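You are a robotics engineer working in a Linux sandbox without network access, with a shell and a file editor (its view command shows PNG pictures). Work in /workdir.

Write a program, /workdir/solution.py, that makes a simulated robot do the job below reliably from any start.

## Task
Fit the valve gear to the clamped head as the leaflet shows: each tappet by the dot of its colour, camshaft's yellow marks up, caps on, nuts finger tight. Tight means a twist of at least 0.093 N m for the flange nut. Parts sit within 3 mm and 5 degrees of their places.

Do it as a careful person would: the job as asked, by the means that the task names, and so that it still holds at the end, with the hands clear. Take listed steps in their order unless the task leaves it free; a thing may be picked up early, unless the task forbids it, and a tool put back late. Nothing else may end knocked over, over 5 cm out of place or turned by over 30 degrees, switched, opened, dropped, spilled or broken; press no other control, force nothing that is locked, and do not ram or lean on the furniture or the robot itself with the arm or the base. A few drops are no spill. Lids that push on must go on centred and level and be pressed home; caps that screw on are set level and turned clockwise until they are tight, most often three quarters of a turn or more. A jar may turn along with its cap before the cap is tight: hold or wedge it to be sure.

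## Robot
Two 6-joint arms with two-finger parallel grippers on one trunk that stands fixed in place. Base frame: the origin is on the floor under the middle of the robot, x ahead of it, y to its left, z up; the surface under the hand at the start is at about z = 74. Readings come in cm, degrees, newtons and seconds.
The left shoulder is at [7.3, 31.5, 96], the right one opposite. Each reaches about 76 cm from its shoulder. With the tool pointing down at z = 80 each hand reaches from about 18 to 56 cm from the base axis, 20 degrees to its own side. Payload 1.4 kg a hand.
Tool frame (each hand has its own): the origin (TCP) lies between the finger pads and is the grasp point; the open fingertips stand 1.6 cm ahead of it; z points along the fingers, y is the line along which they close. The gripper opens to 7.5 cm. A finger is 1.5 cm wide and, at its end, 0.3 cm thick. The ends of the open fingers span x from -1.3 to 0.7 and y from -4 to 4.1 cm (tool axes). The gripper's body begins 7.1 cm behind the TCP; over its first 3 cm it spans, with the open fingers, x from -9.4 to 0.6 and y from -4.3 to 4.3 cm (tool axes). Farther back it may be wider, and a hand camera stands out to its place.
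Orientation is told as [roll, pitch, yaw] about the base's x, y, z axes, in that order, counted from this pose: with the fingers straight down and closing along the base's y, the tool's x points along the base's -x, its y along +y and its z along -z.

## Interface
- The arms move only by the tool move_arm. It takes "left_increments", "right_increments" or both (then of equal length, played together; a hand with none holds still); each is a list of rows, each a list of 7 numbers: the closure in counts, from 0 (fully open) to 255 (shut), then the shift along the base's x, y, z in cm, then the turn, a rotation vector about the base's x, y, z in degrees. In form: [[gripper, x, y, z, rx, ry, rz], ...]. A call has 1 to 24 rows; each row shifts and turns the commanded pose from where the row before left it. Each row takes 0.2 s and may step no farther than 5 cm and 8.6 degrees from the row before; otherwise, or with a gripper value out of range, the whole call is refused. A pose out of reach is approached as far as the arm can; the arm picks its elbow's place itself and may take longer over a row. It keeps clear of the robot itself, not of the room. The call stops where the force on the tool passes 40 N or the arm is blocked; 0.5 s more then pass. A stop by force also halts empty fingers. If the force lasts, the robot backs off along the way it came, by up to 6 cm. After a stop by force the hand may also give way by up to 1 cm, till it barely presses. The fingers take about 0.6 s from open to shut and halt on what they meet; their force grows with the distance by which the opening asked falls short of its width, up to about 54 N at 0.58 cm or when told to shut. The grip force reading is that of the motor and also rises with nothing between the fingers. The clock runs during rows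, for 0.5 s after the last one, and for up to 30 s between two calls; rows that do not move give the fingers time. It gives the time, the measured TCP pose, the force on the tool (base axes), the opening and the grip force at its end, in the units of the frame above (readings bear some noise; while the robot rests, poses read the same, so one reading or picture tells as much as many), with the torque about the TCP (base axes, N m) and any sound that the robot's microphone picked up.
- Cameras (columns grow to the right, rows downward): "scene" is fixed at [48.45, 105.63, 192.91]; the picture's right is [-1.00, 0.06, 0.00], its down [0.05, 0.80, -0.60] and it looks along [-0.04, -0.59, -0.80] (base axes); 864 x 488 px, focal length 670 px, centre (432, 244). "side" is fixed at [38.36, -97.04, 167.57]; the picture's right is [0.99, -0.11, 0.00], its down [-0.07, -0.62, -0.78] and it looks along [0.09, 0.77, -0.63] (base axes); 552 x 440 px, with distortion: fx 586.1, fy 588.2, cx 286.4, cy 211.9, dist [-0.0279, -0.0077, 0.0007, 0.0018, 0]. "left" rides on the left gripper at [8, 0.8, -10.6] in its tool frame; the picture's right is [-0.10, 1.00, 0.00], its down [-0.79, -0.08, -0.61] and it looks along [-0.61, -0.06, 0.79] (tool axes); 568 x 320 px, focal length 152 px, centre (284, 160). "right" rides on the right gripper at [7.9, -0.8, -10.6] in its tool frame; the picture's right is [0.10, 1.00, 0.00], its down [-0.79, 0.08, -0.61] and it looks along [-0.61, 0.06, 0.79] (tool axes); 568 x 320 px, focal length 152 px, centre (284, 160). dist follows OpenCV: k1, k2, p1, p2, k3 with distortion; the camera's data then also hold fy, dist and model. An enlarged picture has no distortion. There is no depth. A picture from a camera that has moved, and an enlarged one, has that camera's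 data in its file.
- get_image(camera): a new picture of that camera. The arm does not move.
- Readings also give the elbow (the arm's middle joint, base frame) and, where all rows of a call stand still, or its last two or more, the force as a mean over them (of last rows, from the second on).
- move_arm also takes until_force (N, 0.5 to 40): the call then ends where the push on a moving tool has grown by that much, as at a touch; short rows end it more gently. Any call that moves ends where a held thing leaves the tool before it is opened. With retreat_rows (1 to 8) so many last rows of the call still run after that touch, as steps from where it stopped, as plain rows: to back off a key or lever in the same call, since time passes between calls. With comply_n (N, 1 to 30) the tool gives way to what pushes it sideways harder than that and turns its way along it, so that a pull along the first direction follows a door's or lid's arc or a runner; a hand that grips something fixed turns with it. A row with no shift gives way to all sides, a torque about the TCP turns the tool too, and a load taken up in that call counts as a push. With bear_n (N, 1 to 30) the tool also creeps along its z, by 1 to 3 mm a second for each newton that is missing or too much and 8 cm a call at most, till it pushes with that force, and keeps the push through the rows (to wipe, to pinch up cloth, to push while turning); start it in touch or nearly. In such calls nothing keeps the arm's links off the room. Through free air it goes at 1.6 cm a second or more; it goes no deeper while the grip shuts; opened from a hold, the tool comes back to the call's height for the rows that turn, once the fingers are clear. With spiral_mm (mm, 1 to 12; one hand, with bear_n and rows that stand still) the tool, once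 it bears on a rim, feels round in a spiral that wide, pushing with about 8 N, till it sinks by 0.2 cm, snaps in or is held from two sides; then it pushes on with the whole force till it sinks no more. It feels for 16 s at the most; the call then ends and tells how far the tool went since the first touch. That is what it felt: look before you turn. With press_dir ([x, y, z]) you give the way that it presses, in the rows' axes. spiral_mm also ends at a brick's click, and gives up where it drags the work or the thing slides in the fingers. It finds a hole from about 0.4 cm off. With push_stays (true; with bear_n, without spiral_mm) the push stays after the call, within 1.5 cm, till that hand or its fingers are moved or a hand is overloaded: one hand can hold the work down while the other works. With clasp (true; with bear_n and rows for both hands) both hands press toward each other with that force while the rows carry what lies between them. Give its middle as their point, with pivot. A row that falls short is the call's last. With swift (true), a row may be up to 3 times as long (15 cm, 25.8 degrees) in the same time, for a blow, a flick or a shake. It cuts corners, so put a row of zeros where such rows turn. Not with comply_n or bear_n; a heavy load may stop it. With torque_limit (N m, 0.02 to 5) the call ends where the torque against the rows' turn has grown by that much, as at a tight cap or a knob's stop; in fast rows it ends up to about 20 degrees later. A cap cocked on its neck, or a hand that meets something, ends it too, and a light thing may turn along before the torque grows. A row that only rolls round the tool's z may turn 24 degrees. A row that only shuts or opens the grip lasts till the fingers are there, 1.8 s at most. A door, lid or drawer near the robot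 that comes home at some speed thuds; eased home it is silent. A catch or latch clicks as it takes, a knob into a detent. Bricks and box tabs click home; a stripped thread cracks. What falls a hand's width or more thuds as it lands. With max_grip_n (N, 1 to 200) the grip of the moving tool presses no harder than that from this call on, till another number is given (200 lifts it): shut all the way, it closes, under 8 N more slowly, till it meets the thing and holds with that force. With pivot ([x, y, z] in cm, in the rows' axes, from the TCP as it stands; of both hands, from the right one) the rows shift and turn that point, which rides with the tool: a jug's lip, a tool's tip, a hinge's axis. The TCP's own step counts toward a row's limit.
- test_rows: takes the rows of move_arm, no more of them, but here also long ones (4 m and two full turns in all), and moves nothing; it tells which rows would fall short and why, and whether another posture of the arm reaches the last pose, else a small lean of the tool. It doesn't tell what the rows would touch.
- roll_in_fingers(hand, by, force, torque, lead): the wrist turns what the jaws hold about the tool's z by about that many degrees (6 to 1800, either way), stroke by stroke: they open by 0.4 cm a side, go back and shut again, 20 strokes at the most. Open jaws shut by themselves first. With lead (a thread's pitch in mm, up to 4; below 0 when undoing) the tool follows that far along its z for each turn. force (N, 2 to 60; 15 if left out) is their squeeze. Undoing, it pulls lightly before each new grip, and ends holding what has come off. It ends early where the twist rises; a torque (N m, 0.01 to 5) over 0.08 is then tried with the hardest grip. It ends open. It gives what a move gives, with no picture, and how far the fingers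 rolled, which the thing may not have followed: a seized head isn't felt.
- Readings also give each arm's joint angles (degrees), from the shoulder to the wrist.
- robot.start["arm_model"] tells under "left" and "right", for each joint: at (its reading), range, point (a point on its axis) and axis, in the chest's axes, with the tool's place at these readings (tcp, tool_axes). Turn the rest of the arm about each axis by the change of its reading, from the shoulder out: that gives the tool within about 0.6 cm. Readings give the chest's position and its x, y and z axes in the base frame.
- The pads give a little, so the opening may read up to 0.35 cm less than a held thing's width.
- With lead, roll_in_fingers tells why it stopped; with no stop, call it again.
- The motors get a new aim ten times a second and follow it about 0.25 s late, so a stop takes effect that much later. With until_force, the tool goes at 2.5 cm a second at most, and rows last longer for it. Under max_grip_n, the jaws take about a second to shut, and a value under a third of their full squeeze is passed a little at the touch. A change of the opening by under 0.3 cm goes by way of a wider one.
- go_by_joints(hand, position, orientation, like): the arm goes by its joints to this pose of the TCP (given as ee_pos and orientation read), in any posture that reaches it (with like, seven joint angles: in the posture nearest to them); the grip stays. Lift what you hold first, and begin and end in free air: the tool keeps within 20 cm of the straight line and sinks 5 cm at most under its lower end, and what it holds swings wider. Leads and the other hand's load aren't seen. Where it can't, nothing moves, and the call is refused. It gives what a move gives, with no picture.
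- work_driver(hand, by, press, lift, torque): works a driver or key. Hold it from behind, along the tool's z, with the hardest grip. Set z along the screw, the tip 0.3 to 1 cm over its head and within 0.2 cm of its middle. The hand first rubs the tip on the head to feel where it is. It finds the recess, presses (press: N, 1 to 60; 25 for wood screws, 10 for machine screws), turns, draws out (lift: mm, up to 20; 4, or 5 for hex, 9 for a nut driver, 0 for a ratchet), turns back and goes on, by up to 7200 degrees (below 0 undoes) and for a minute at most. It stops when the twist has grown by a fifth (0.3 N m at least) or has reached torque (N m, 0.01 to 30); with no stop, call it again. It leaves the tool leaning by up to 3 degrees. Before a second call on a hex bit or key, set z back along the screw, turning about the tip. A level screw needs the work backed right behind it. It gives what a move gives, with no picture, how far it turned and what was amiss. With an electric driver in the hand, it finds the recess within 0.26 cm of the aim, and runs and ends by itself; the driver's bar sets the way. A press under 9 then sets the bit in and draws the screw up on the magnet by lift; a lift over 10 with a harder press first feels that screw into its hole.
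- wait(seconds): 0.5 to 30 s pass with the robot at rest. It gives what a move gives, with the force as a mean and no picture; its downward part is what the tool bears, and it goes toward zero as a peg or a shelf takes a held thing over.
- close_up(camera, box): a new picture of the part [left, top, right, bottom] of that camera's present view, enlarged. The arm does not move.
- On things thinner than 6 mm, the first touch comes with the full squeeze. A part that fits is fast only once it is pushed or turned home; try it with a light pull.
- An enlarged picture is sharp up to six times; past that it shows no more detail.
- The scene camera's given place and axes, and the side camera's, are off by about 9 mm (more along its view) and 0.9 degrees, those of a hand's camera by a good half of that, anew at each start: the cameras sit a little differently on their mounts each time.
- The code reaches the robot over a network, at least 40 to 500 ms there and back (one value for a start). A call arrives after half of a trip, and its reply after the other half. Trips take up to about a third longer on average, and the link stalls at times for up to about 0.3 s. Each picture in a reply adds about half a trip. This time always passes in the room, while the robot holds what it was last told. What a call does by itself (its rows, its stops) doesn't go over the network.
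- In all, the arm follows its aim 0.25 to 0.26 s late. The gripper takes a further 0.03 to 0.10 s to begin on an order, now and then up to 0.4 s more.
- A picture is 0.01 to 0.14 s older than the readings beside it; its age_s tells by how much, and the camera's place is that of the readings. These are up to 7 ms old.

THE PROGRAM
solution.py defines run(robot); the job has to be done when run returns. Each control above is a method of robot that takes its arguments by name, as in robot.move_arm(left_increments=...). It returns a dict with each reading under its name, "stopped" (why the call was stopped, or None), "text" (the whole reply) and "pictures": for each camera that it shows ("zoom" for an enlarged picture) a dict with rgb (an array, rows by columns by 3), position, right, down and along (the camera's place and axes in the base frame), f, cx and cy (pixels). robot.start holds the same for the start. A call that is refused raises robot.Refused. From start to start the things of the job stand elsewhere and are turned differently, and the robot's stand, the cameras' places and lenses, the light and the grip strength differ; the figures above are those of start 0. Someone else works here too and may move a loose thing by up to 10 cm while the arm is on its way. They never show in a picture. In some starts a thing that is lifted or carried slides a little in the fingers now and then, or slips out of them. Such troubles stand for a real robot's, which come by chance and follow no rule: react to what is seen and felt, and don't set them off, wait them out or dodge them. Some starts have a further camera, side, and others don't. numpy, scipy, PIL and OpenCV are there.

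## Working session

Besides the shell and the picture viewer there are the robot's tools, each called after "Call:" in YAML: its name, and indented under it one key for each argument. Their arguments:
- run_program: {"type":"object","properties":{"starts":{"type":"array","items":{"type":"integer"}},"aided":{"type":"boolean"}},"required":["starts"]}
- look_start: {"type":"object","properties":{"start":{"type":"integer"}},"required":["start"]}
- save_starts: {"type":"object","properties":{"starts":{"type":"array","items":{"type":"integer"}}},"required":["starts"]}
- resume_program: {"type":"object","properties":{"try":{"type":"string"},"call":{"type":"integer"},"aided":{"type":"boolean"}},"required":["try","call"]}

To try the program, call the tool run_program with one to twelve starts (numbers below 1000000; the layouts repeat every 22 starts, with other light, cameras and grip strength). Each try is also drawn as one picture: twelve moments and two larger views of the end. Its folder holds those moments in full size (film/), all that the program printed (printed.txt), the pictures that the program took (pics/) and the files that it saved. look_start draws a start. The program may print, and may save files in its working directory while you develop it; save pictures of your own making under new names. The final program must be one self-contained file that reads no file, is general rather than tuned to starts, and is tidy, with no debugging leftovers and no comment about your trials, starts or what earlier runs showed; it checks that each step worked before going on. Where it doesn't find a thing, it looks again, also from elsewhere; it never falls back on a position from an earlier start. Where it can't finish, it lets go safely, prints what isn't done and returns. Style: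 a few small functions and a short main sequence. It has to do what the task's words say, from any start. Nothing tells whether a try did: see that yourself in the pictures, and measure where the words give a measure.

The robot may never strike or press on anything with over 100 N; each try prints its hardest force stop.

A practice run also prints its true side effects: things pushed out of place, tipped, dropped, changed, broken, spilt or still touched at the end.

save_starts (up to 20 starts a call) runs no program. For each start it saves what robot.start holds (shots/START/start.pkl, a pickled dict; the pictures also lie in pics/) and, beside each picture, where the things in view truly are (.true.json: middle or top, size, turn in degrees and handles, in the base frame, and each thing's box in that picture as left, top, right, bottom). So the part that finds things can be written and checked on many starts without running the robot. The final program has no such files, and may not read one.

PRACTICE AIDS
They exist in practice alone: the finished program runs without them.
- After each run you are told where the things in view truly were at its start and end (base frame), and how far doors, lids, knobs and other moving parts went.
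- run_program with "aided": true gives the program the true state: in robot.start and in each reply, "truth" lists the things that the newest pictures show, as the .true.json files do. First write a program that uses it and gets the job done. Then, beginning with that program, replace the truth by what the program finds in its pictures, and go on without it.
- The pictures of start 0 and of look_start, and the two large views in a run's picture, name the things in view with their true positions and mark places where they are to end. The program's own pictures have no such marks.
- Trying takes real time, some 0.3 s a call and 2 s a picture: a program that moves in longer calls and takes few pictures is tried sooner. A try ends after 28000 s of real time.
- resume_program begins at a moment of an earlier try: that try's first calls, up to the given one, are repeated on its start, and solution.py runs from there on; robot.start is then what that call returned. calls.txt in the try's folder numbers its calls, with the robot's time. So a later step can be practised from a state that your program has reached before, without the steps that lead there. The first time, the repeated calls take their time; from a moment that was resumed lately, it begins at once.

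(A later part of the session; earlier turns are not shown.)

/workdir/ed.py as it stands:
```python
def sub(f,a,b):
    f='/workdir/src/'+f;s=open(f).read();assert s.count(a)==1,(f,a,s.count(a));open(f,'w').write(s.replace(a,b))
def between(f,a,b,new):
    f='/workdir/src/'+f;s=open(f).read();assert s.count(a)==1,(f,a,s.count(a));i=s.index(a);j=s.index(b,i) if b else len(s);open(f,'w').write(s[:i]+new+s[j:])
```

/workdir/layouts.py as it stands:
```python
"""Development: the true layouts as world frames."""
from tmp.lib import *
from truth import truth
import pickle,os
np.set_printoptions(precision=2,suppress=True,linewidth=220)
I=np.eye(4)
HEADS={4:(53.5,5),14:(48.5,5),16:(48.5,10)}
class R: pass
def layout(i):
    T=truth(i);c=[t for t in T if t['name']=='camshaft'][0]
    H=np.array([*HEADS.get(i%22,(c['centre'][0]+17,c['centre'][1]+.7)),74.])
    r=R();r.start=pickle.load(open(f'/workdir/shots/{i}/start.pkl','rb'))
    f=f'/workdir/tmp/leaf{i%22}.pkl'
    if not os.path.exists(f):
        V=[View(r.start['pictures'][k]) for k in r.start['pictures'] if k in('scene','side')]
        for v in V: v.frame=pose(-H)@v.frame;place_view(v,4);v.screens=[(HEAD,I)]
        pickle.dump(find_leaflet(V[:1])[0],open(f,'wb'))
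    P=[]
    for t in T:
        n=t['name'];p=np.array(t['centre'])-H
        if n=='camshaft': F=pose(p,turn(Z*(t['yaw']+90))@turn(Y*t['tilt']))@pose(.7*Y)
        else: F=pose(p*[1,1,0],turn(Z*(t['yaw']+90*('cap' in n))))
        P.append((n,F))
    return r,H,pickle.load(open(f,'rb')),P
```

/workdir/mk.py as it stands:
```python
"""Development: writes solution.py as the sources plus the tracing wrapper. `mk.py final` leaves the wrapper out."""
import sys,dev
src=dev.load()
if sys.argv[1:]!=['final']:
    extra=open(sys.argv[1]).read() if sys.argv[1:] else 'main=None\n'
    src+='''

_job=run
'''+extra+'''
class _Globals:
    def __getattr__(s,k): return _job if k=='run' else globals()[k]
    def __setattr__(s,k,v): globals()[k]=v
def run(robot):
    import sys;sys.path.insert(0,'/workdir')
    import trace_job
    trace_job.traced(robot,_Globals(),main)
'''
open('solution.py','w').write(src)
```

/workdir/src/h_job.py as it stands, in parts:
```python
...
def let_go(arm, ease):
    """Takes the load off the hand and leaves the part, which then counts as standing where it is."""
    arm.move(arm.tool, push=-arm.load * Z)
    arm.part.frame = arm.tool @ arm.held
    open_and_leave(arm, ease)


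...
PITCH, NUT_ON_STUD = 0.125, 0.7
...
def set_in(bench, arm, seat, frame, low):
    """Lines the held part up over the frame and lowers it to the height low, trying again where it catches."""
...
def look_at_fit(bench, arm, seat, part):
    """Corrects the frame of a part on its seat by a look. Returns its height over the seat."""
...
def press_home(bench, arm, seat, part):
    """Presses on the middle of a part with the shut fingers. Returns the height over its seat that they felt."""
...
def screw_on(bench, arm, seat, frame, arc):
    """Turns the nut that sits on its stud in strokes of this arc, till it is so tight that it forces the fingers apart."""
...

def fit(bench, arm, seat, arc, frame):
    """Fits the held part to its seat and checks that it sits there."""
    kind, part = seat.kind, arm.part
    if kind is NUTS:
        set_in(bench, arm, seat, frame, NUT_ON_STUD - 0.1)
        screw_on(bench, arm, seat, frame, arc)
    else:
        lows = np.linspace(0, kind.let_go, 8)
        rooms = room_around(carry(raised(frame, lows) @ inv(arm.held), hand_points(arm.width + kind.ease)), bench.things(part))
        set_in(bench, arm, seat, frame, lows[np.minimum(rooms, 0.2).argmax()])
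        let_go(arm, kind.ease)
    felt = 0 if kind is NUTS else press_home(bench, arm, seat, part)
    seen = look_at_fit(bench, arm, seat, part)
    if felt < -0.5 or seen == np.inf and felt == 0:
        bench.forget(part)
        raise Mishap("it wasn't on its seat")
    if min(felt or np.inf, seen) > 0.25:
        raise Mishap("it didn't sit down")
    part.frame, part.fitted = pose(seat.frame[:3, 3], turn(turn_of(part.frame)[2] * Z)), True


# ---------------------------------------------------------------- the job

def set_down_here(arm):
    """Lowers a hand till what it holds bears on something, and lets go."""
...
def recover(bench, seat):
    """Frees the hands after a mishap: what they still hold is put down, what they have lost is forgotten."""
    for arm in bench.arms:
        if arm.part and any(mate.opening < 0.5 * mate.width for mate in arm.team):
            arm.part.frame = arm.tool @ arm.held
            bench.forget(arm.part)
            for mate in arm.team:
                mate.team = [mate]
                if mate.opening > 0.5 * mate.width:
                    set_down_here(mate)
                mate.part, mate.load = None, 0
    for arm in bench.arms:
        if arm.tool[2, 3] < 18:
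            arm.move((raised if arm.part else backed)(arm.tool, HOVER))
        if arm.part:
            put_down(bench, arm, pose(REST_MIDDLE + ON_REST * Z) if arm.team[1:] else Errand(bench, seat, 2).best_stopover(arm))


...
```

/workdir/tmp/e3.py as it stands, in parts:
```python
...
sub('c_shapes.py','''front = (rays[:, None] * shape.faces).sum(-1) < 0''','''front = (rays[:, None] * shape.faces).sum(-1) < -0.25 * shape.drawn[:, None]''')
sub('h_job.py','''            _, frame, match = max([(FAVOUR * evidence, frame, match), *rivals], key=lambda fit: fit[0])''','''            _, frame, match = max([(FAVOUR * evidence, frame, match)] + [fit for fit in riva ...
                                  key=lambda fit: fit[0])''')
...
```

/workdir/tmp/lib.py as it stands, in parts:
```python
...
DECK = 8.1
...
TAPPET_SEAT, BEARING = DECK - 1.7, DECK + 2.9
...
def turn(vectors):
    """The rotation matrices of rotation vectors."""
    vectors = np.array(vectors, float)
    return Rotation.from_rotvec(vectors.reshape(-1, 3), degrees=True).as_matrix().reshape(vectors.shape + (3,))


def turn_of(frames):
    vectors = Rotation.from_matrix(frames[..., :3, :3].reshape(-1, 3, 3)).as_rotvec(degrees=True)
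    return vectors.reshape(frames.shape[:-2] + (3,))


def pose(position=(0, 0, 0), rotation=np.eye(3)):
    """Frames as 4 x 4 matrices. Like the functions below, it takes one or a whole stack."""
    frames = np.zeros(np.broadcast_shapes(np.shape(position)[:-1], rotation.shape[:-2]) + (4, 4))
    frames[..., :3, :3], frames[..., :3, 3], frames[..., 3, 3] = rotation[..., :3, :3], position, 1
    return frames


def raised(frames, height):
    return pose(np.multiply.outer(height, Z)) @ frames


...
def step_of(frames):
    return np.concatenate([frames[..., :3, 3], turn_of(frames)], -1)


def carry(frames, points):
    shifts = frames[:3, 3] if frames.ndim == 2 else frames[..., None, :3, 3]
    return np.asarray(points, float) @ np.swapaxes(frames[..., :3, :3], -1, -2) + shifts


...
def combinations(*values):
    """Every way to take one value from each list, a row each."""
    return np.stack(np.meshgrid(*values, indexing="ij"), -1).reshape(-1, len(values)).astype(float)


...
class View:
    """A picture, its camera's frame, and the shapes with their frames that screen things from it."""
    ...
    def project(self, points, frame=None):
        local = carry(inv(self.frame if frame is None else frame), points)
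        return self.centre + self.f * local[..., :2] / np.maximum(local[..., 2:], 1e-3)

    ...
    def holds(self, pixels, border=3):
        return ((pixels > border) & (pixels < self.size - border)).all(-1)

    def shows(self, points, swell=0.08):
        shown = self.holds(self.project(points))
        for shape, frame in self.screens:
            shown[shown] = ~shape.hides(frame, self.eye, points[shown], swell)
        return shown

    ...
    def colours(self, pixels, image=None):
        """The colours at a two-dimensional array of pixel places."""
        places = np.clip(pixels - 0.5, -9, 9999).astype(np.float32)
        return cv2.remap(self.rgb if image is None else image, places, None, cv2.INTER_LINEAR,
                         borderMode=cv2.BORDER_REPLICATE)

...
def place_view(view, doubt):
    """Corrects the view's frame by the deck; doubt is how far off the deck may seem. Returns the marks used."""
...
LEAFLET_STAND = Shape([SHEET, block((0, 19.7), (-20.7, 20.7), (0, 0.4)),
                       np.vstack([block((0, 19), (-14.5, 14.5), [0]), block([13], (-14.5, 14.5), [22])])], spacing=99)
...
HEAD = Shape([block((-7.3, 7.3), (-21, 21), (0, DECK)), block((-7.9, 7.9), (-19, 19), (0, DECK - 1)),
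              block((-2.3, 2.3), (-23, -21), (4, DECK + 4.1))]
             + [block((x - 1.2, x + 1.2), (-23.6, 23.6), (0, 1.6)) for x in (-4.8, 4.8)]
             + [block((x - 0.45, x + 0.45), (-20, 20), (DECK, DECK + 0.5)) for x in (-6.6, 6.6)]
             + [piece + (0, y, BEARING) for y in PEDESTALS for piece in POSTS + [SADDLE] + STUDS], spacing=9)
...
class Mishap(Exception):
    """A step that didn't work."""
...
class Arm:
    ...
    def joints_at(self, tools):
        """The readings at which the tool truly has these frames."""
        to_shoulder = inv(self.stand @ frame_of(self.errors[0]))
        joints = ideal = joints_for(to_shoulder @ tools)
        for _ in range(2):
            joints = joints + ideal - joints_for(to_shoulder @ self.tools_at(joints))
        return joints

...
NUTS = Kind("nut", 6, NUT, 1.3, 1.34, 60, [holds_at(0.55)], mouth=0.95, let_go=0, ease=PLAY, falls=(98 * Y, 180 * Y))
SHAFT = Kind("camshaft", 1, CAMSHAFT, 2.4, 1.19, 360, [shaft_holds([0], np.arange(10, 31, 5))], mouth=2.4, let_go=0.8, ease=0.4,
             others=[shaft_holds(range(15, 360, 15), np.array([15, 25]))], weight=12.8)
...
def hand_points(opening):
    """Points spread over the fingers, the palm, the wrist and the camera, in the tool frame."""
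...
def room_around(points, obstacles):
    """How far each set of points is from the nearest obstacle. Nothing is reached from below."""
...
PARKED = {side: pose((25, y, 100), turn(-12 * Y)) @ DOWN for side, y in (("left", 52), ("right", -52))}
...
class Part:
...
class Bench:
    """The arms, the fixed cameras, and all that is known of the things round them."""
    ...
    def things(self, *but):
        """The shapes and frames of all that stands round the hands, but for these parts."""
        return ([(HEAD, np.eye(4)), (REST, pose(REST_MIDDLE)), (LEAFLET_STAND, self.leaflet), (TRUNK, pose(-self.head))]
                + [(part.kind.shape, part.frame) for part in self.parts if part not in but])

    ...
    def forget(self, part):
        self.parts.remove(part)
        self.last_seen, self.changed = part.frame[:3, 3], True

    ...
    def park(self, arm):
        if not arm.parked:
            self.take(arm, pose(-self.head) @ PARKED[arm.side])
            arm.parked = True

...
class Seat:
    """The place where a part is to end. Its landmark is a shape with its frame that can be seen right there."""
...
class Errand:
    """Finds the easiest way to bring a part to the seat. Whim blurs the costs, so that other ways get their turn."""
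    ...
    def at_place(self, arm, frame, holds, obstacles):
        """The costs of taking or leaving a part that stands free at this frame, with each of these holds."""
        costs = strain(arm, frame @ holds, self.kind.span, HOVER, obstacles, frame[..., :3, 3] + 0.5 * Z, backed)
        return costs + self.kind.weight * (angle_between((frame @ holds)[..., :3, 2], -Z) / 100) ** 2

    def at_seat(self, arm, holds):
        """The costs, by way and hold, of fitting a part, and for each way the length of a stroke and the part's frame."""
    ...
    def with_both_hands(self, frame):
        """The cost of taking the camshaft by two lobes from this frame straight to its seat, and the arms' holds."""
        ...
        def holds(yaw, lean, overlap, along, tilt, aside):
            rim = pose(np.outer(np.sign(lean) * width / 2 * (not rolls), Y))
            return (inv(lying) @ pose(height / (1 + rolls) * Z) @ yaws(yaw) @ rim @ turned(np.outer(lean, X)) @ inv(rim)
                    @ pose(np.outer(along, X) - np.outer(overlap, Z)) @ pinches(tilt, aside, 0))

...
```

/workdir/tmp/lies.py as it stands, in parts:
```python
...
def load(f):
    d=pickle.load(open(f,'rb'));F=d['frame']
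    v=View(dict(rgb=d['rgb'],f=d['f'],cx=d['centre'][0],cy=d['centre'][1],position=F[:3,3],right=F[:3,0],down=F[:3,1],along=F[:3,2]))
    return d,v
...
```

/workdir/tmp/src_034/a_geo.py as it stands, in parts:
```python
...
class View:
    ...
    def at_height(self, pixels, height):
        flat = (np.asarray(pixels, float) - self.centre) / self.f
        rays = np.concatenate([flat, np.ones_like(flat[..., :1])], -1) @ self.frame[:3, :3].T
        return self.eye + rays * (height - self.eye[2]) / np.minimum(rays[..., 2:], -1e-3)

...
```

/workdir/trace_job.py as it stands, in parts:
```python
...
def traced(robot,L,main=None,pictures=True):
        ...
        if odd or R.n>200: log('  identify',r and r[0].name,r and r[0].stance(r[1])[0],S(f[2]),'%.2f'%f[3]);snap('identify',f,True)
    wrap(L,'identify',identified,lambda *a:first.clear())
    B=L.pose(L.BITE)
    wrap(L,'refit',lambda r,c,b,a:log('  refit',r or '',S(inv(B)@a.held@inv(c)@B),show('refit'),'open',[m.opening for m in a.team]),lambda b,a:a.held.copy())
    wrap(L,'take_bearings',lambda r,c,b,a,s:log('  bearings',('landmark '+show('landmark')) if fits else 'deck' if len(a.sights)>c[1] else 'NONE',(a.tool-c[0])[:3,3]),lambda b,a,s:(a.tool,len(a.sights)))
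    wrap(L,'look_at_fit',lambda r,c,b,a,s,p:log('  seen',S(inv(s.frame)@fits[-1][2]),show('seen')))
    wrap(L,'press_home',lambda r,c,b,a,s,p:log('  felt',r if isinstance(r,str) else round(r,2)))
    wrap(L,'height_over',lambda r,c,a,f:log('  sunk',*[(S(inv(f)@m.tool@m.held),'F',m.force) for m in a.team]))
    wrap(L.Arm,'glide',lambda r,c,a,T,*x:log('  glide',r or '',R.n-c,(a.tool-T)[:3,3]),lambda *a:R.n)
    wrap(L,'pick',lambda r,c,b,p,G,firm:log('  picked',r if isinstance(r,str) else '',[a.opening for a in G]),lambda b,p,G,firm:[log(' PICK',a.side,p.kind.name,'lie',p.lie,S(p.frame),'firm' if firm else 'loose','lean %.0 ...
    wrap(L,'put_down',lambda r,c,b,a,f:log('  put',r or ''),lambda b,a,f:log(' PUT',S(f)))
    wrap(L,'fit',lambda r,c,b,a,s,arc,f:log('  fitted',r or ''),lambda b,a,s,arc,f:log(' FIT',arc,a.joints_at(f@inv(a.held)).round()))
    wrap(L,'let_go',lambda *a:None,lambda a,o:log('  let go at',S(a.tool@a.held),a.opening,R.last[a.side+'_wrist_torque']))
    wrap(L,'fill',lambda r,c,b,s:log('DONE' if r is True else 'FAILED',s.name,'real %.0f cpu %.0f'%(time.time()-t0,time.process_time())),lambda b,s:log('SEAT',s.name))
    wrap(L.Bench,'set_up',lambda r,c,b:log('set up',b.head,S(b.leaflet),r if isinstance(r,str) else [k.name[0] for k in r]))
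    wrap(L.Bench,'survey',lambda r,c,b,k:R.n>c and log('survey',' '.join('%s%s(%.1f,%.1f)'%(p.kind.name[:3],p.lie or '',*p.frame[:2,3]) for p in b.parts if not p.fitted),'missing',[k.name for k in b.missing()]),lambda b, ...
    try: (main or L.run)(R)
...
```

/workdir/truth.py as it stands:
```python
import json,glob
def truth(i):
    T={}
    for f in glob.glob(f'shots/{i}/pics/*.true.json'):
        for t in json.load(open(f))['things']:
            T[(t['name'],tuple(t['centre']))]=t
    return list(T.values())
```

View /workdir/tmp/o.png

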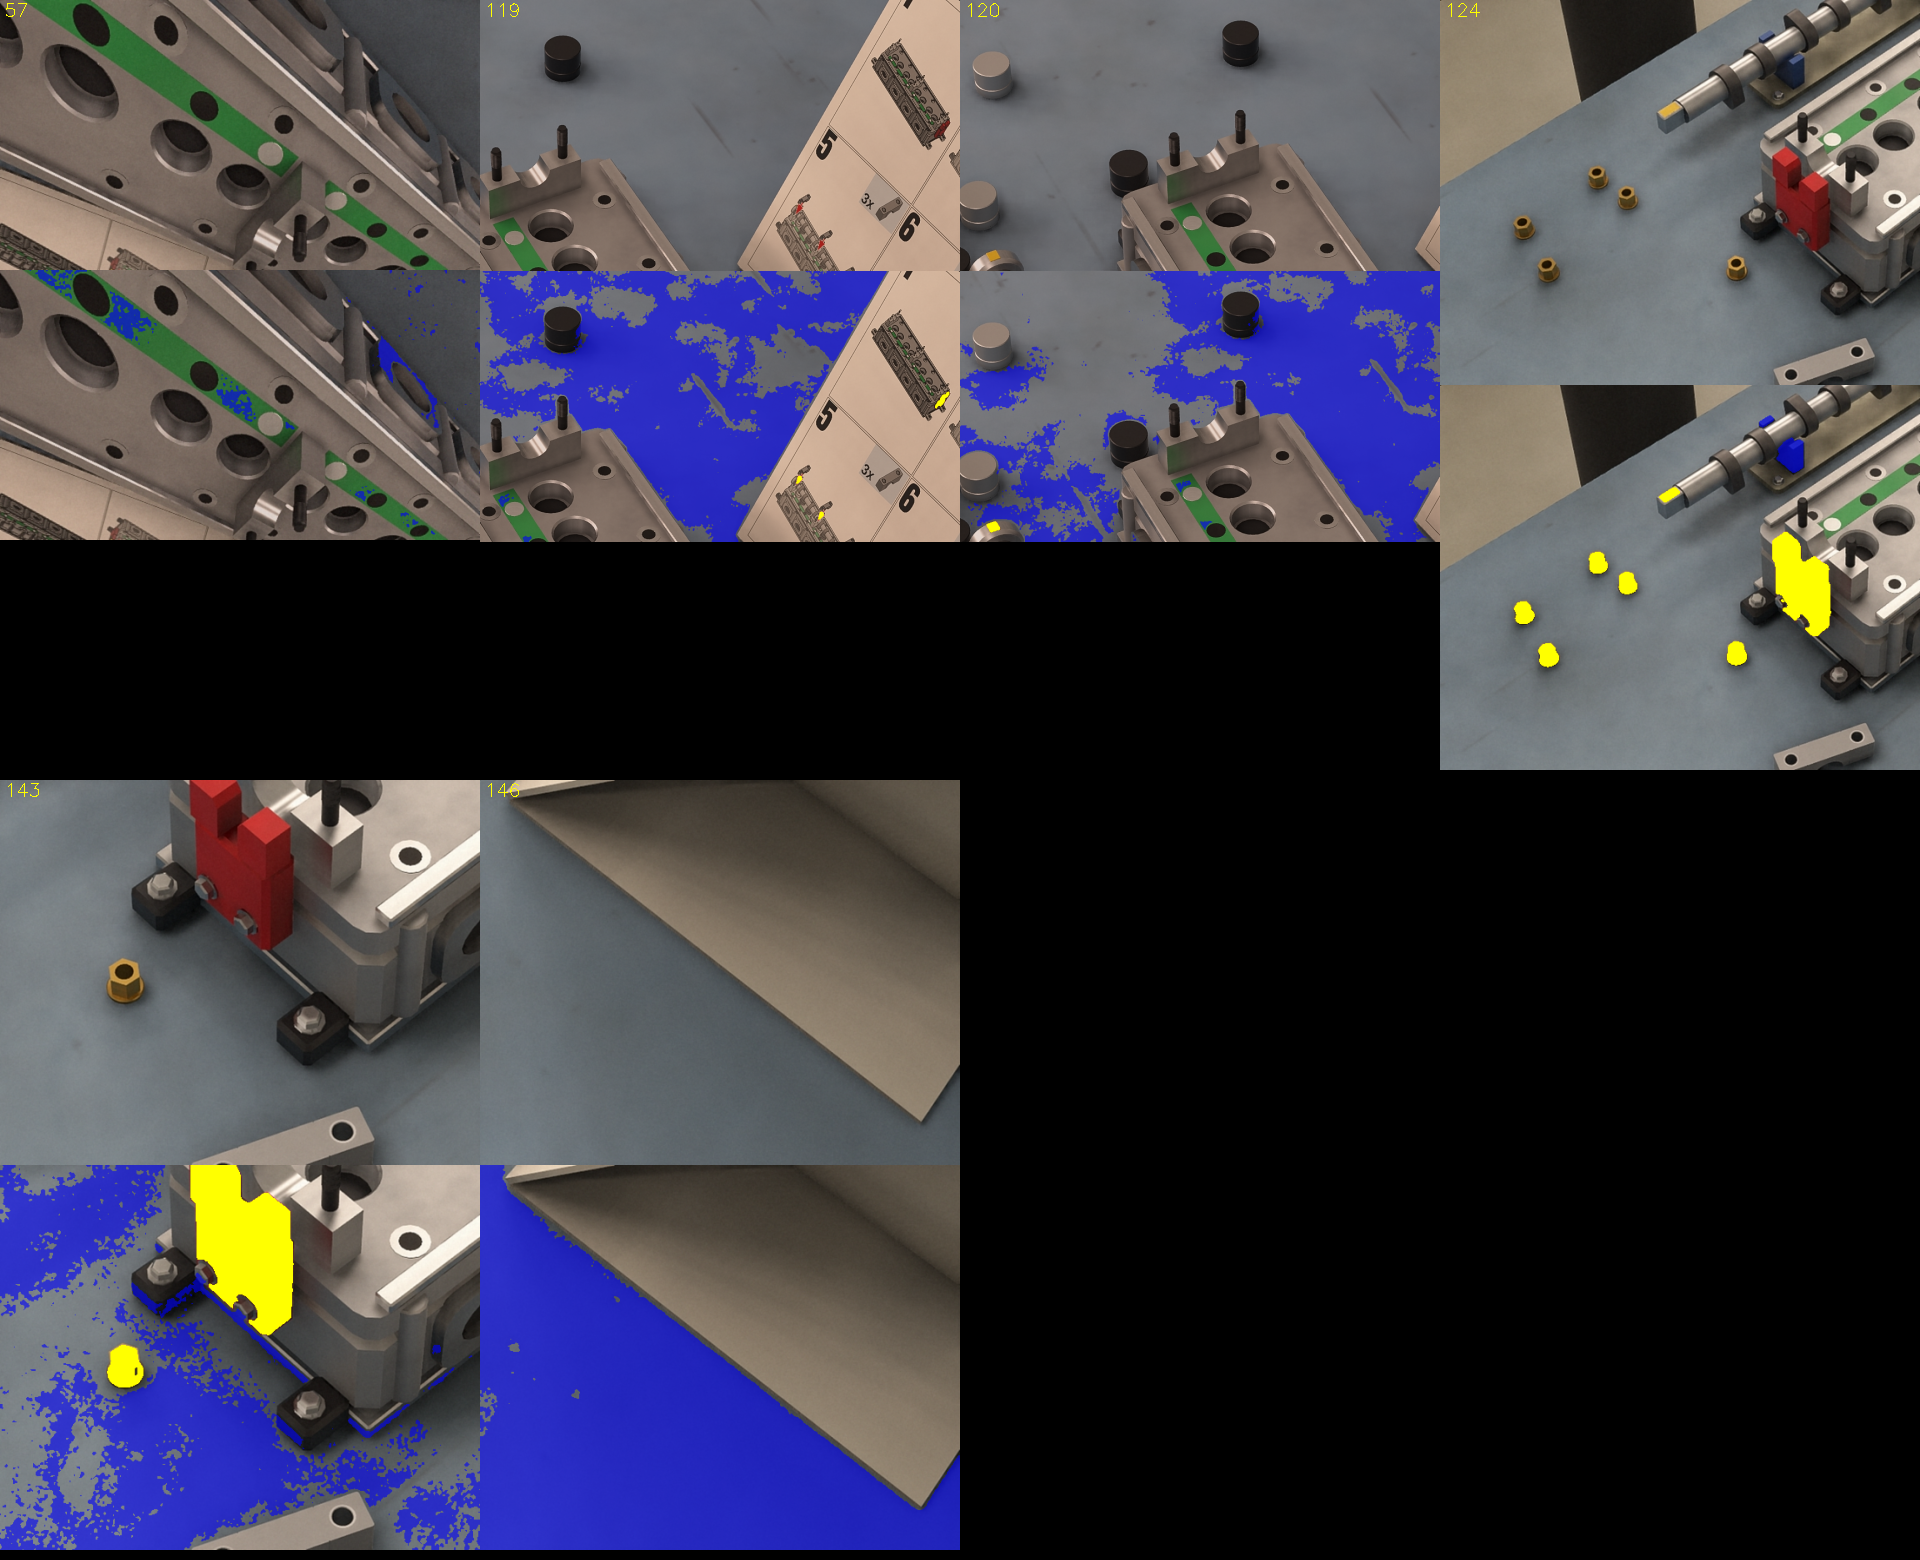

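```bash
cd /workdir && cat > tmp/blue.py <<'E'
import sys;sys.path.insert(0,'/workdir')
from layouts import *
import json,glob
rows=[]
for d in sorted(glob.glob('shots/*'))+sorted(glob.glob('runs/034_start*')):
    i=int(d.split('start')[-1].split('/')[-1]);r,H,L,P=layout(i%22)
    for cam in('scene','side'):
        f=f'{d}/pics/000_{cam}.png'
        if not os.path.exists(f): continue
        j=json.load(open(f[:-4]+'.json'));j['rgb']=cv2.imread(f)[...,::-1];v=View(j);v.frame=pose(-H)@v.frame
        if not place_view(v,4): continue
        v.screens=[(HEAD,I),(LEAFLET_STAND,L)]
        red,_,blue=cv2.split(cv2.GaussianBlur(v.rgb,(0,0),.6));B=(blue-red)/(blue+red+30)
        g=combinations(np.arange(-24,25.),np.arange(-50,50.),[0]);g=g[v.shows(g)]
        at=lambda p:v.colours(v.project(p)[None],B)[0]
        tops=np.array([F[:3,3]+2.6*Z for n,F in P if n=='silver tappet']+[F[:3,3]+2*Z for n,F in P if 'cap' in n]);tops=tops[v.shows(tops)]
        b=at(g);b=b[b>np.median(b)-.08]
        rows.append((np.median(b),np.percentile(b,8),np.median(at(tops)),np.median(at(combinations((3,4),np.arange(-18,18.),[DECK]))),i))
rows=np.array(sorted(rows));np.set_printoptions(precision=3);print(rows[[0,1,2,3,4,6,8,12,20,30,40,50,-20,-12,-8,-6,-4,-3,-2,-1]]);print(np.polyfit(rows[:,0],rows[:,2],1),(rows[:,0]-rows[:,2]).min())
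E
python3 tmp/blue.py; cat tmp/p1.txt tmp/p2.txt | cut -c1-420
```

```text
[[ 0.018  0.006 -0.11  -0.108 54.   ]
 [ 0.029  0.007 -0.089 -0.089 21.   ]
 [ 0.036  0.012 -0.073 -0.075 54.   ]
 [ 0.046  0.01  -0.088 -0.085 20.   ]
 [ 0.079  0.06  -0.041 -0.041 59.   ]
 [ 0.081  0.061 -0.039 -0.038 27.   ]
 [ 0.087  0.062 -0.047 -0.053 59.   ]
 [ 0.092  0.077 -0.032 -0.033  1.   ]
 [ 0.1    0.074  0.012  0.    21.   ]
 [ 0.109  0.1   -0.024 -0.02  26.   ]
 [ 0.118  0.095 -0.008 -0.012 49.   ]
 [ 0.125  0.115 -0.007 -0.011 11.   ]
 [ 0.145  0.13   0.011  0.006 30.   ]
 [ 0.154  0.141  0.022  0.024 28.   ]
 [ 0.165  0.125  0.033  0.03  51.   ]
 [ 0.168  0.145  0.041  0.04  16.   ]
 [ 0.172  0.156  0.047  0.048 22.   ]
 [ 0.181  0.169  0.049  0.052 22.   ]
 [ 0.216  0.198  0.088  0.088  6.   ]
 [ 0.225  0.205  0.104  0.104  6.   ]]
[ 0.953 -0.119] 0.08793255873024464
11 [ 48.5 -20. ] |bla R |bla R |bla R |bla L |sil R |sil R |sil L (-20,29,0) R |sil L |cam R |cap R |cap R |cap R~-27/0.34 (-11,-37,0) R |nut R 120 |nut R 180 |nut R 120 |nut R (-11,-29,0) R 120 |nut R 120 |nut R 180 59s
```

```bash
cd /workdir && cat > tmp/e1.py <<'E'
from ed import *
between('a_geo.py','''        """Which pixels have the bench's blue''','    def project(','''        """Which pixels have the bench's blue, and which the yellow of brass and of the camshaft's marks."""
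        red, _, blue = cv2.split(cv2.GaussianBlur(self.rgb, (0, 0), 1.2))
        blueness = (blue - red) / (blue + red + 30)
        places = self.at_height(combinations(*[np.linspace(0.04, 0.96, 20)] * 2) * self.size, 0)
        places = places[(np.abs(places[:, :2]) < (27, 60)).all(1) & self.shows(places)]
        bench = (np.percentile(self.colours(self.project(places)[None], blueness), 60) if len(places) > 12
                 else np.median(blueness) + 0.12)
        return blueness > bench - 0.065, blueness < bench - 0.37

''')
E
PYTHONPATH=. python3 tmp/e1.py; ps aux | grep plan_test | head -3; cat tmp/p1.txt tmp/p2.txt | cut -c1-420; which py-spy
```

```text
agent     8997  0.0  0.0   4320  2656 ?        S    02:06   0:00 grep plan_test
11 [ 48.5 -20. ] |bla R |bla R |bla R |bla L |sil R |sil R |sil L (-20,29,0) R |sil L |cam R |cap R |cap R |cap R~-27/0.34 (-11,-37,0) R |nut R 120 |nut R 180 |nut R 120 |nut R (-11,-29,0) R 120 |nut R 120 |nut R 180 59s
which: no py-spy in (/usr/local/sbin:/usr/local/bin:/usr/sbin:/usr/bin:/sbin:/bin)
```

```bash
cd /workdir && grep -l "slipped\|shifted" runs/*/log.txt | tr '\n' ' '; grep -H -B4 "## .*slipped\|## .*shifted" runs/0{2[5-9],3}*/log.txt | cut -c1-190 | tail -60; for s in 45 46 52 58 60 63; do awk '/SEAT nut/{n=1} n&&/let go/{l=$0} n&&/seen/{s=$0} n&&/fitted/{sub(/.*\] 1/,"1",l); sub(/.*seen/,"",s); print l, s}' runs/034_start$s/log.txt; done
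```

```text
runs/030_start1/log.txt runs/030_start1/log.txt-452 706s   measure True [ 0.01 -0.07 -0.07 -0.    0.    0.  ] 0.63
runs/030_start1/log.txt-456 713s   glide  4 [-0.09  0.03 -0.05]
runs/030_start1/log.txt-458 717s !! stopped in row 8 (left hand): the held thing left the tool; the commanded pose is now the measured one ['stopped in row 8 (left hand): the held thing left
runs/030_start1/log.txt-458 717s   picked RAISED 0.0
runs/030_start1/log.txt:458 717s ## silver tappet at x = 0, y = 16: it slipped
--
runs/030_start1/log.txt-538 850s   glide  3 [-0.21  0.07 -0.  ]
runs/030_start1/log.txt-539 850s   bearings NONE [-0.    0.1   0.01]
runs/030_start1/log.txt-539 850s   refit RAISED [-0. -0.  0.  0.  0. -0.]  open 3.28
runs/030_start1/log.txt-539 850s   fitted RAISED
runs/030_start1/log.txt:539 850s ## camshaft at x = 0, y = 0: it slipped
1.24 [0.13, 0.07, 0.53]  [  0.01   0.01   0.01  -0.09  -0.33 127.11] 0.88
1.32 [-0.05, 0.15, 0.47]  [  0.03   0.03   0.     0.03  -0.72 116.14] 0.86
1.27 [-0.12, -0.02, 0.41]  [ -0.     0.02   0.02   0.25  -0.4  141.46] 0.85
1.38 [-0.04, 0.13, 0.31]  [  0.02   0.02   0.01   0.15  -0.96 125.08] 0.85
1.35 [-0.04, -0.04, 0.31]  [   0.01    0.04    0.12    0.57   -0.05 -163.65] 0.90
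1.35 [0.12, 0.0, 0.36]  [  0.03   0.03   0.01   0.49  -0.04 -85.15] 0.80
1.35 [0.12, 0.0, 0.36]  [  0.03   0.03   0.01   0.49  -0.04 -85.15] 0.80
1.33 [0.07, 0.07, 0.6]  [  0.     0.01   0.02  -0.27  -0.17 177.63] 0.83
1.33 [-0.16, -0.11, 0.5]  [ -0.01   0.03   0.02   0.44  -0.67 170.42] 0.83
1.33 [0.0, 0.13, 0.58]  [  0.02   0.04  -0.02   0.1   -0.7  128.77] 0.84
1.33 [0.2, -0.1, 0.52]  [  0.04   0.05  -0.03  -0.02  -1.31 122.3 ] 0.90
1.33 [-0.02, 0.04, 0.48]  [ -0.     0.01   0.05  -0.36   0.33 -21.62] 0.67 0.87
1.33 [0.12, -0.02, 0.55]  [  -0.      0.      0.05    0.9     0.22 -152.09] 0.91
1.33 [0.12, -0.02, 0.55]  [  -0.      0.      0.05    0.9     0.22 -152.09] 0.91
1.37 [-0.09, 0.12, 0.38]  [  0.    -0.     0.02  -0.24   0.18 113.11] 0.88
1.37 [0.0, 0.03, 0.42]  [  0.01  -0.     0.03  -0.49  -0.46 125.57] 0.88
1.37 [-0.01, 0.3, 0.38]  [ 0.02  0.03  0.02  0.35 -0.84 75.57] 0.83
1.35 [-0.08, -0.07, 0.46]  [  0.02   0.04   0.01  -0.24  -1.36 131.87] 0.86
1.35 [-0.01, 0.09, 0.42]  [  0.04   0.02   0.08  -0.53  -0.39 133.06] 0.86
1.37 [0.1, -0.1, 0.4]  [-0.02  0.01  0.07 -0.21 -0.49 73.5 ] 0.91
1.37 [0.1, -0.1, 0.4]  [-0.02  0.01  0.07 -0.21 -0.49 73.5 ] 0.91
1.35 [-0.12, 0.19, 0.43]  [ 0.02 -0.01  0.02 -0.18  0.11 51.85] 0.84
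1.35 [-0.1, -0.04, 0.52]  [  0.    -0.01   0.02  -0.99  -0.03 111.14] 0.85
1.35 [0.09, 0.01, 0.49]  [-0.   -0.01  0.05  0.05 -0.02 41.07] 0.90
1.25 [-0.02, 0.2, 0.45]  [ -0.03   0.01   0.02   0.68  -0.68 148.33] 0.86
1.35 [0.0, -0.05, 0.41]  [  0.     0.1    0.2   -0.87  -0.47 132.67] 0.90
1.35 [-0.05, 0.04, 0.5]  [  0.01   0.01   0.03   0.27  -0.08 -79.82] 0.89
1.35 [-0.05, 0.04, 0.5]  [  0.01   0.01   0.03   0.27  -0.08 -79.82] 0.89
1.34 [0.2, -0.11, 0.59]  [  0.03  -0.     0.02   0.1   -0.21 122.78] 0.85
1.34 [0.06, 0.01, 0.39]  [ -0.01   0.     0.02  -0.74   0.32 162.38] 0.87
1.34 [0.08, 0.04, 0.46]  [  0.01   0.01   0.    -0.18  -0.39 102.56] 0.86
1.34 [-0.07, 0.29, 0.48]  [  0.05  -0.     0.    -0.27  -1.38 152.16] 0.58 0.89
1.36 [0.09, 0.08, 0.4]  [ -0.     0.03  -0.    -0.17  -0.08 143.87] 0.70 0.88
1.34 [0.08, -0.22, 0.43]  [   0.03    0.02    0.      0.58    0.57 -126.78] 0.85
1.34 [0.08, -0.22, 0.43]  [   0.03    0.02    0.      0.58    0.57 -126.78] 0.85
1.37 [0.12, -0.02, 0.38]  [  0.03  -0.     0.    -0.13   0.04 136.43] 0.82
1.37 [-0.02, 0.15, 0.38]  [   0.02    0.01   -0.      0.66   -0.05 -124.9 ] 0.84
1.37 [-0.15, 0.12, 0.43]  [  0.    -0.04   0.12  -0.4   -0.12 173.59] 0.91
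1.37 [-0.01, 0.11, 0.39]  [  0.01   0.01   0.03  -0.27  -0.4  125.11] 0.91
1.37 [0.03, 0.17, 0.44]  [  0.02  -0.    -0.01   0.31  -0.42 154.16] 0.87
1.37 [0.04, 0.05, 0.3]  [ -0.01   0.02   0.09  -0.24  -0.37 -25.28] 0.86
1.37 [0.04, 0.05, 0.3]  [ -0.01   0.02   0.09  -0.24  -0.37 -25.28] 0.86grep: runs/02[5-9]*/log.txt: No such file or directory
```

```bash
cd /workdir && cat > tmp/e1.py <<'E'
from ed import *
between('h_job.py','def fit(bench','# ---------------------------------------------------------------- the job','''def fit_nut(bench, arm, seat, arc, frame):
    """Screws the held nut onto its stud, and checks that it didn't bind on the way down."""
    part = arm.part
    set_in(bench, arm, seat, frame, NUT_ON_STUD - 0.1)
    screw_on(bench, arm, seat, frame, arc)
    if 0.4 < look_at_fit(bench, arm, seat, part) < np.inf:
        raise Mishap("it bound before it was down")


def fit_other(bench, arm, seat, frame):
    """Sets the held part in as deep as the fingers have room, presses it home, and checks by feel and by sight."""
    kind, part = seat.kind, arm.part
    lows = np.linspace(0, kind.let_go, 8)
    rooms = room_around(carry(raised(frame, lows) @ inv(arm.held), hand_points(arm.width + kind.ease)), bench.things(part))
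    set_in(bench, arm, seat, frame, lows[np.minimum(rooms, 0.2).argmax()])
    let_go(arm, kind.ease)
    felt = press_home(bench, arm, seat, part)
    seen = look_at_fit(bench, arm, seat, part)
    if felt < -0.5:
        bench.forget(part)
        raise Mishap("it wasn't on its seat")
    if min(felt, seen) > 0.25:
        raise Mishap("it didn't sit down")


def fit(bench, arm, seat, arc, frame):
    part = arm.part
    if seat.kind is NUTS:
        fit_nut(bench, arm, seat, arc, frame)
    else:
        fit_other(bench, arm, seat, frame)
    part.frame, part.fitted = pose(seat.frame[:3, 3], turn(turn_of(part.frame)[2] * Z)), True


''')
sub('h_job.py','''    for arm in bench.arms:
        with suppress(Mishap):
            bench.park(arm)
''','''    for arm in bench.arms:
        with suppress(Mishap):
            if arm.part:
                set_down_here(arm)
            bench.park(arm)
''')
E
PYTHONPATH=. python3 tmp/e1.py; sed -i "s/log('  glide',r or '',R.n-c,(a.tool-T)\[:3,3\])/log('  glide',r or '',R.n-c,(a.tool-T)[:3,3],*([a.force,a.joints] if r else []))/" trace_job.py; grep -c 'a.force,a.joints' trace_job.py; sleep 560; cat tmp/p1.txt tmp/p2.txt | cut -c1-420
```

```text
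1
0 [53.5 15. ] |bla L |bla L |bla L |bla L |sil L |sil L |sil L |sil L~-16/0.26 (-20,37,0) L |cam BOTH |cap R (-17,-18,0) L |cap R (-17,-18,0) L |cap R (-2,-37,0) R |nut L 120 |nut L 120 |nut L 120 |nut L 120 |nut R 60 |nut R 120 111s
1 [43.5  0. ] |bla L |bla L |bla L |bla L |sil R |sil L |sil L |sil L |cam L |cap R |cap R (-17,-18,0) L |cap R |nut R 120 |nut R 180 |nut L 120 |nut R (-17,-18,0) L 180 |nut R 180 |nut R 180 44s
2 [38.5  0. ] |bla L |bla L |bla L |bla L |sil L |sil L |sil L |sil L |cam L~-15/0.47 (-11,32,2)[0. 0. 0.] L |cap R |cap R |cap R |nut R 120 |nut R 180 |nut R 60 |nut R (-5,6,8) L 180 |nut R 180 |nut R 180 52s
3 [ 43.5 -25. ] |bla R |bla R |bla R |bla R |sil R |sil R |sil R |sil L~-1/0.37 (-11,29,0) R |cam R |cap R |cap R |cap R~-11/0.43 (-20,-37,0) R |nut R 180 |nut R 180 |nut R 120 |nut R 60 |nut R 180 |nut R 180 98s
4 [53.5  5. ] |bla L |bla L |bla L |bla L |sil L |sil L (-17,18,0) R |sil L |sil L |cam R~-14/0.32 (-17,0,4)[  0. -60.   0.] L~29/0.12 (-17,0,4)[  0. -15.   0.] BOTH |cap R |cap R (-17,-18,0) L |cap R |nut L 60 |nut R 60 |nut L 120 |nut R (-23,-18,0) L 180 |nut R 120 |nut R 120 53s
5 [43.5  5. ] |bla L |bla L |bla L |bla L |sil L |sil L |sil L |sil L |cam L |cap R |cap R (-17,-18,0) L |cap R |nut R 120 |nut R 120 |nut R (-17,-18,0) L 180 |nut R (-17,-18,0) L 180 |nut R 180 |nut R 180 39s
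6 [53.5  0. ] |bla L |bla L |bla L |bla L |sil R |sil L (-23,-6,0) R |sil L |sil L |cam BOTH |cap R |cap R (-17,18,0) L |cap R |nut R 60 |nut L 120 |nut L 120 |nut R (-23,-18,0) L 120 |nut R 120 |nut R 120 42s
7 [53.5  5. ] |bla L |bla L |bla L |bla L~0/0.20 (-2,37,0) L |sil L |sil L (-23,6,0) R |sil L |sil L |cam BOTH |cap R |cap R (-17,-18,0) L |cap R~11/0.52 (-11,-37,0) R |nut L 60 |nut L 120 |nut R (-23,-18,0) L 120 |nut R (-17,18,0) L 180 |nut R 120 |nut R 120 126s
8 [48.5  0. ] |bla L |bla L |bla L |bla L |sil R |sil L |sil L |sil L |cam L |cap R |cap R (-17,18,0) L |cap R~-11/0.52 (-2,-37,0) R |nut R 60 |nut R 120 |nut L 120 |nut R (-17,18,0) L 180 |nut R 120 |nut R 180 55s
9 [43.5  0. ] |bla L |bla L |bla L |bla L |sil L |sil L |sil L |sil L |cam L |cap R |cap R (-17,-18,0) L |cap R |nut R 120 |nut R 120 |nut L 120 |nut R (-17,-18,0) L 180 |nut R 180 |nut R 180 42s
11 [ 48.5 -20. ] |bla R |bla R |bla R |bla L |sil R |sil R |sil L (-20,29,0) R |sil L |cam R |cap R |cap R |cap R~-27/0.34 (-11,-37,0) R |nut R 120 |nut R 180 |nut R 120 |nut R (-11,-29,0) R 120 |nut R 120 |nut R 180 59s
12 [48.5  0. ] |bla L |bla L |bla L |bla L |sil L |sil L |sil L |sil L |cam L |cap R |cap R (-17,-18,0) L |cap R |nut R 60 |nut R 120 |nut R (-17,-18,0) L 120 |nut R (-17,-4,0) L 180 |nut R 120 |nut R 180 46s
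13 [48.5 10. ] |bla L |bla L |bla L |bla L |sil L |sil L |sil L |sil L |cam L |cap R |cap R (-17,-18,0) L |cap R |nut L 120 |nut L 120 |nut L 120 |nut L 120 |nut R 120 |nut R 180 35s
14 [48.5  5. ] |bla L |bla L |bla L |bla L |sil L |sil L |sil L |sil L |cam L (-11,32,2)[0. 0. 0.] L |cap R |cap R (-17,18,0) L |cap R~-6/0.60 (-2,-37,0) R |nut L 120 |nut L 120 |nut L 120 |nut R~0/0.37 (-23,-18,0) L 180 |nut R 120 |nut R 180 130s
15 [53.5  5. ] |bla L |bla L |bla L |bla L~0/0.13 (-2,29,0) L |sil L |sil L (-23,6,0) R |sil L |sil L |cam BOTH |cap R |cap R (-17,-18,0) L |cap R |nut L 60 |nut L 120 |nut R (-17,-18,0) L 120 |nut R (-17,18,0) L 180 |nut R 120 |nut R 120 122s
16 [48.5 10. ] |bla L |bla L |bla L |bla L |sil L |sil L |sil L |sil L |cam L |cap R |cap R (-17,-18,0) L |cap R |nut L 120 |nut R 60 |nut L 120 |nut R (-17,-18,0) L 180 |nut R 120 |nut R 180 45s
17 [43.5 10. ] |bla L |bla L |bla L |bla L |sil L |sil L |sil L |sil L |cam L |cap R |cap R (-17,-18,0) L |cap R |nut L 180 |nut L 180 |nut L 120 |nut R (-11,-29,0) L 180 |nut R 180 |nut R 180 41s
18 [ 48.5 -20. ] |bla R |bla R |bla R |bla L~0/0.69 (-11,29,0) R |sil R |sil R |sil L (-11,29,0) R |sil L |cam R |cap R |cap R |cap R~-13/0.48 (-2,-37,0) R |nut R 120 |nut R 180 |nut R 120 |nut R (-11,-29,0) R 120 |nut R 120 |nut R 180 96s
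19 [48.5 20. ] |bla L |bla L |bla L |bla L |sil L |sil L |sil L |sil L |cam L |cap L |cap R (-17,-18,0) L |cap R |nut L 120 |nut L 180 |nut L 120 |nut L 180 |nut L 120 |nut L 120 43s
```

```bash
cd /workdir && grep -h "PICK.*cam\|PUT" runs/034_start46/log.txt | cut -c1-200 | head -5;  grep -h "PICK.*cap" runs/034_start52/log.txt runs/034_start58/log.txt | cut -c1-200; grep -h "PICK.*cam" runs/034_start58/log.txt | cut -c1-200; sleep 120;  tail -n 1 tmp/p1.txt | cut -c1-420; tail -n 2 tmp/p2.txt | cut -c1-420; cat > tmp/shaft2.py <<'E'
import sys;sys.path.insert(0,'/workdir')
from layouts import *
for i in (2,14):
    r,H,L,P=layout(i);b=Bench(r);b.head=H;b.leaflet=L
    for a in b.arms: a.stand=pose(-H)@a.stand;a.joints=a.joints_at(pose(-H)@PARKED[a.side])
    F=[F for n,F in P if n=='camshaft'][0];p=Part(SHAFT,F);b.parts=[p];s=Seat(SHAFT,(0,0,BEARING));e=Errand(b,s,0);print(step_of(F))
    for a in b.arms:
        print(i,a.side,'seat',e.at_seat(a,SHAFT.holds[:SHAFT.firm])[0][0].round(1));print('  pick',e.at_place(a,F,SHAFT.holds[:SHAFT.firm],b.things(p)).round(1))
    print(e.with_both_hands(F)[0])
E
python3 tmp/shaft2.py
```

```text
492 755s  PICK left camshaft lie 0 [-16.99   0.     3.93   0.1   -0.36  -0.06] loose lean 21 [-54.  31. 111.  36. -24.  36.]
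503 774s  PUT [-11.  32.   2.   0.   0.   0.]
513 794s  PICK left camshaft lie 0 [-10.98  32.19   2.     0.     0.     0.  ] firm lean 10 [  5.  12. 145.  25. -12.  97.]
649 1010s  PUT [ -4.6 -13.    8.1  -0.   -0.  -90. ]
1628 2842s  PUT [  -4.6    6.     8.1   -0.    -0.  -150. ]
623 1084s  PICK right cap lie 0 [ -2.36 -38.66  -0.01   0.     0.    27.3 ] firm lean 20 [-16.  35. 111.  17.  13. -36.]
671 1166s  PICK right cap lie 0 [ 19.77 -35.48  -0.     0.     0.    11.76] firm lean 30 [ -7.  67.  52.  30.   9. -12.]
720 1249s  PICK right cap lie 0 [ 14.17 -25.73   0.01   0.     0.    91.79] loose lean 10 [  4.  70.  44.  53.   2. -80.]
746 1314s  PICK left cap lie 0 [-17.01  17.95   0.     0.     0.    90.  ] firm lean 15 [-18.  22. 133.  24. -15.  70.]
561 903s  PICK right cap lie 0 [  2.81 -31.39   0.01   0.     0.   152.33] firm lean 25 [  9.  37. 108.  13. -14.  35.]
604 976s  PICK right cap lie 0 [  9.37 -46.12   0.     0.     0.    77.56] firm lean 10 [-12.  73.  37.  69. -10.  91.]
662 1066s  PICK right cap lie 0 [ 20.57 -31.76   0.01   0.     0.   145.43] firm lean 40 [  7.  83.  23.  40. -25.  35.]
666 1082s  PICK right cap lie 0 [ 20.92 -31.54  -0.03   0.     0.   145.5 ] firm lean 45 [  7.  82.  28.  32. -27.  33.]
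695 1140s  PICK left cap lie 0 [-16.8  -17.99   0.    -0.    -0.   -90.  ] firm lean 15 [-57.  53.  75.  39.  -9.  33.]
500 794s  PICK left camshaft lie 0 [-22.33  -1.04   1.79   1.52   0.88 178.69] firm lean 11 [-52.  29. 119.  24.  -8.  40.]
522 842s  PICK left camshaft lie 0 [-10.97  31.96   2.     0.     0.     0.  ] firm lean 10 [ 11.  29. 119.  34. -10. 103.]
10 [58.5  0. ] |bla L (-23,6,0) R |bla L |bla L |bla L |sil R |sil L (-23,18,0) R |sil L |sil L |cam BOTH |cap R |cap R~11/0.49 (-23,-18,0) L |cap R~18/0.28 (-2,-37,0) R |nut R 60 |nut R 60 |nut L 120 |nut R (-23,-18,0) L 120 |nut R 60 |nut R 120 109s
20 [43.5  5. ] |bla L |bla L |bla L |bla L |sil L |sil L |sil L |sil L |cam L |cap R |cap R (-17,-18,0) L |cap R |nut R 120 |nut L (-2,37,0) L 180 |nut R (-17,-18,0) L 180 |nut L~10/0.31 (-2,37,0) L 180 |nut R 180 |nut R 180 84s
21 [53.5 15. ] |bla L |bla L |bla L |bla L |sil L |sil L |sil L |sil L |cam BOTH |cap R (-17,-18,0) L |cap R (-17,-18,0) L |cap R~-13/0.49 (-2,-37,0) R |nut L 120 |nut L 120 |nut R (-17,-18,0) L 120 |nut R (-23,-18,0) L 180 |nut R 60 |nut R 120 78s
[-17.    0.    3.9   0.    0.    0. ]
2 left seat [1.5 2.  2.  2.1 2.2 inf inf inf inf inf]
  pick [  23.7   24.  1300.5 1300.8 1301.2    inf    inf    inf    inf    inf]
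2 right seat [inf inf inf inf inf 1.5 2.  2.  2.1 2.2]
  pick [   inf    inf    inf    inf    inf   23.7   24.  1300.5 1300.8 1301.2]
3692.831998996164
[-22.41  -1.     2.    -1.56   0.01 178.99]
14 left seat [   2.6    2.6    2.4    2.3    2.4 2895.5 3144.     inf    inf    inf]
  pick [inf inf inf inf inf 0.5 0.8 1.1 1.6 2.2]
14 right seat [   inf    inf    inf    inf    inf 1923.  1923.  1923.  1923.     3.5]
  pick [0.5 0.7 1.  1.5 2.  inf inf inf inf inf]
inf
```

```bash
cd /workdir && python3 mk.py && python3 -m py_compile solution.py
```

```text
(no output)
```

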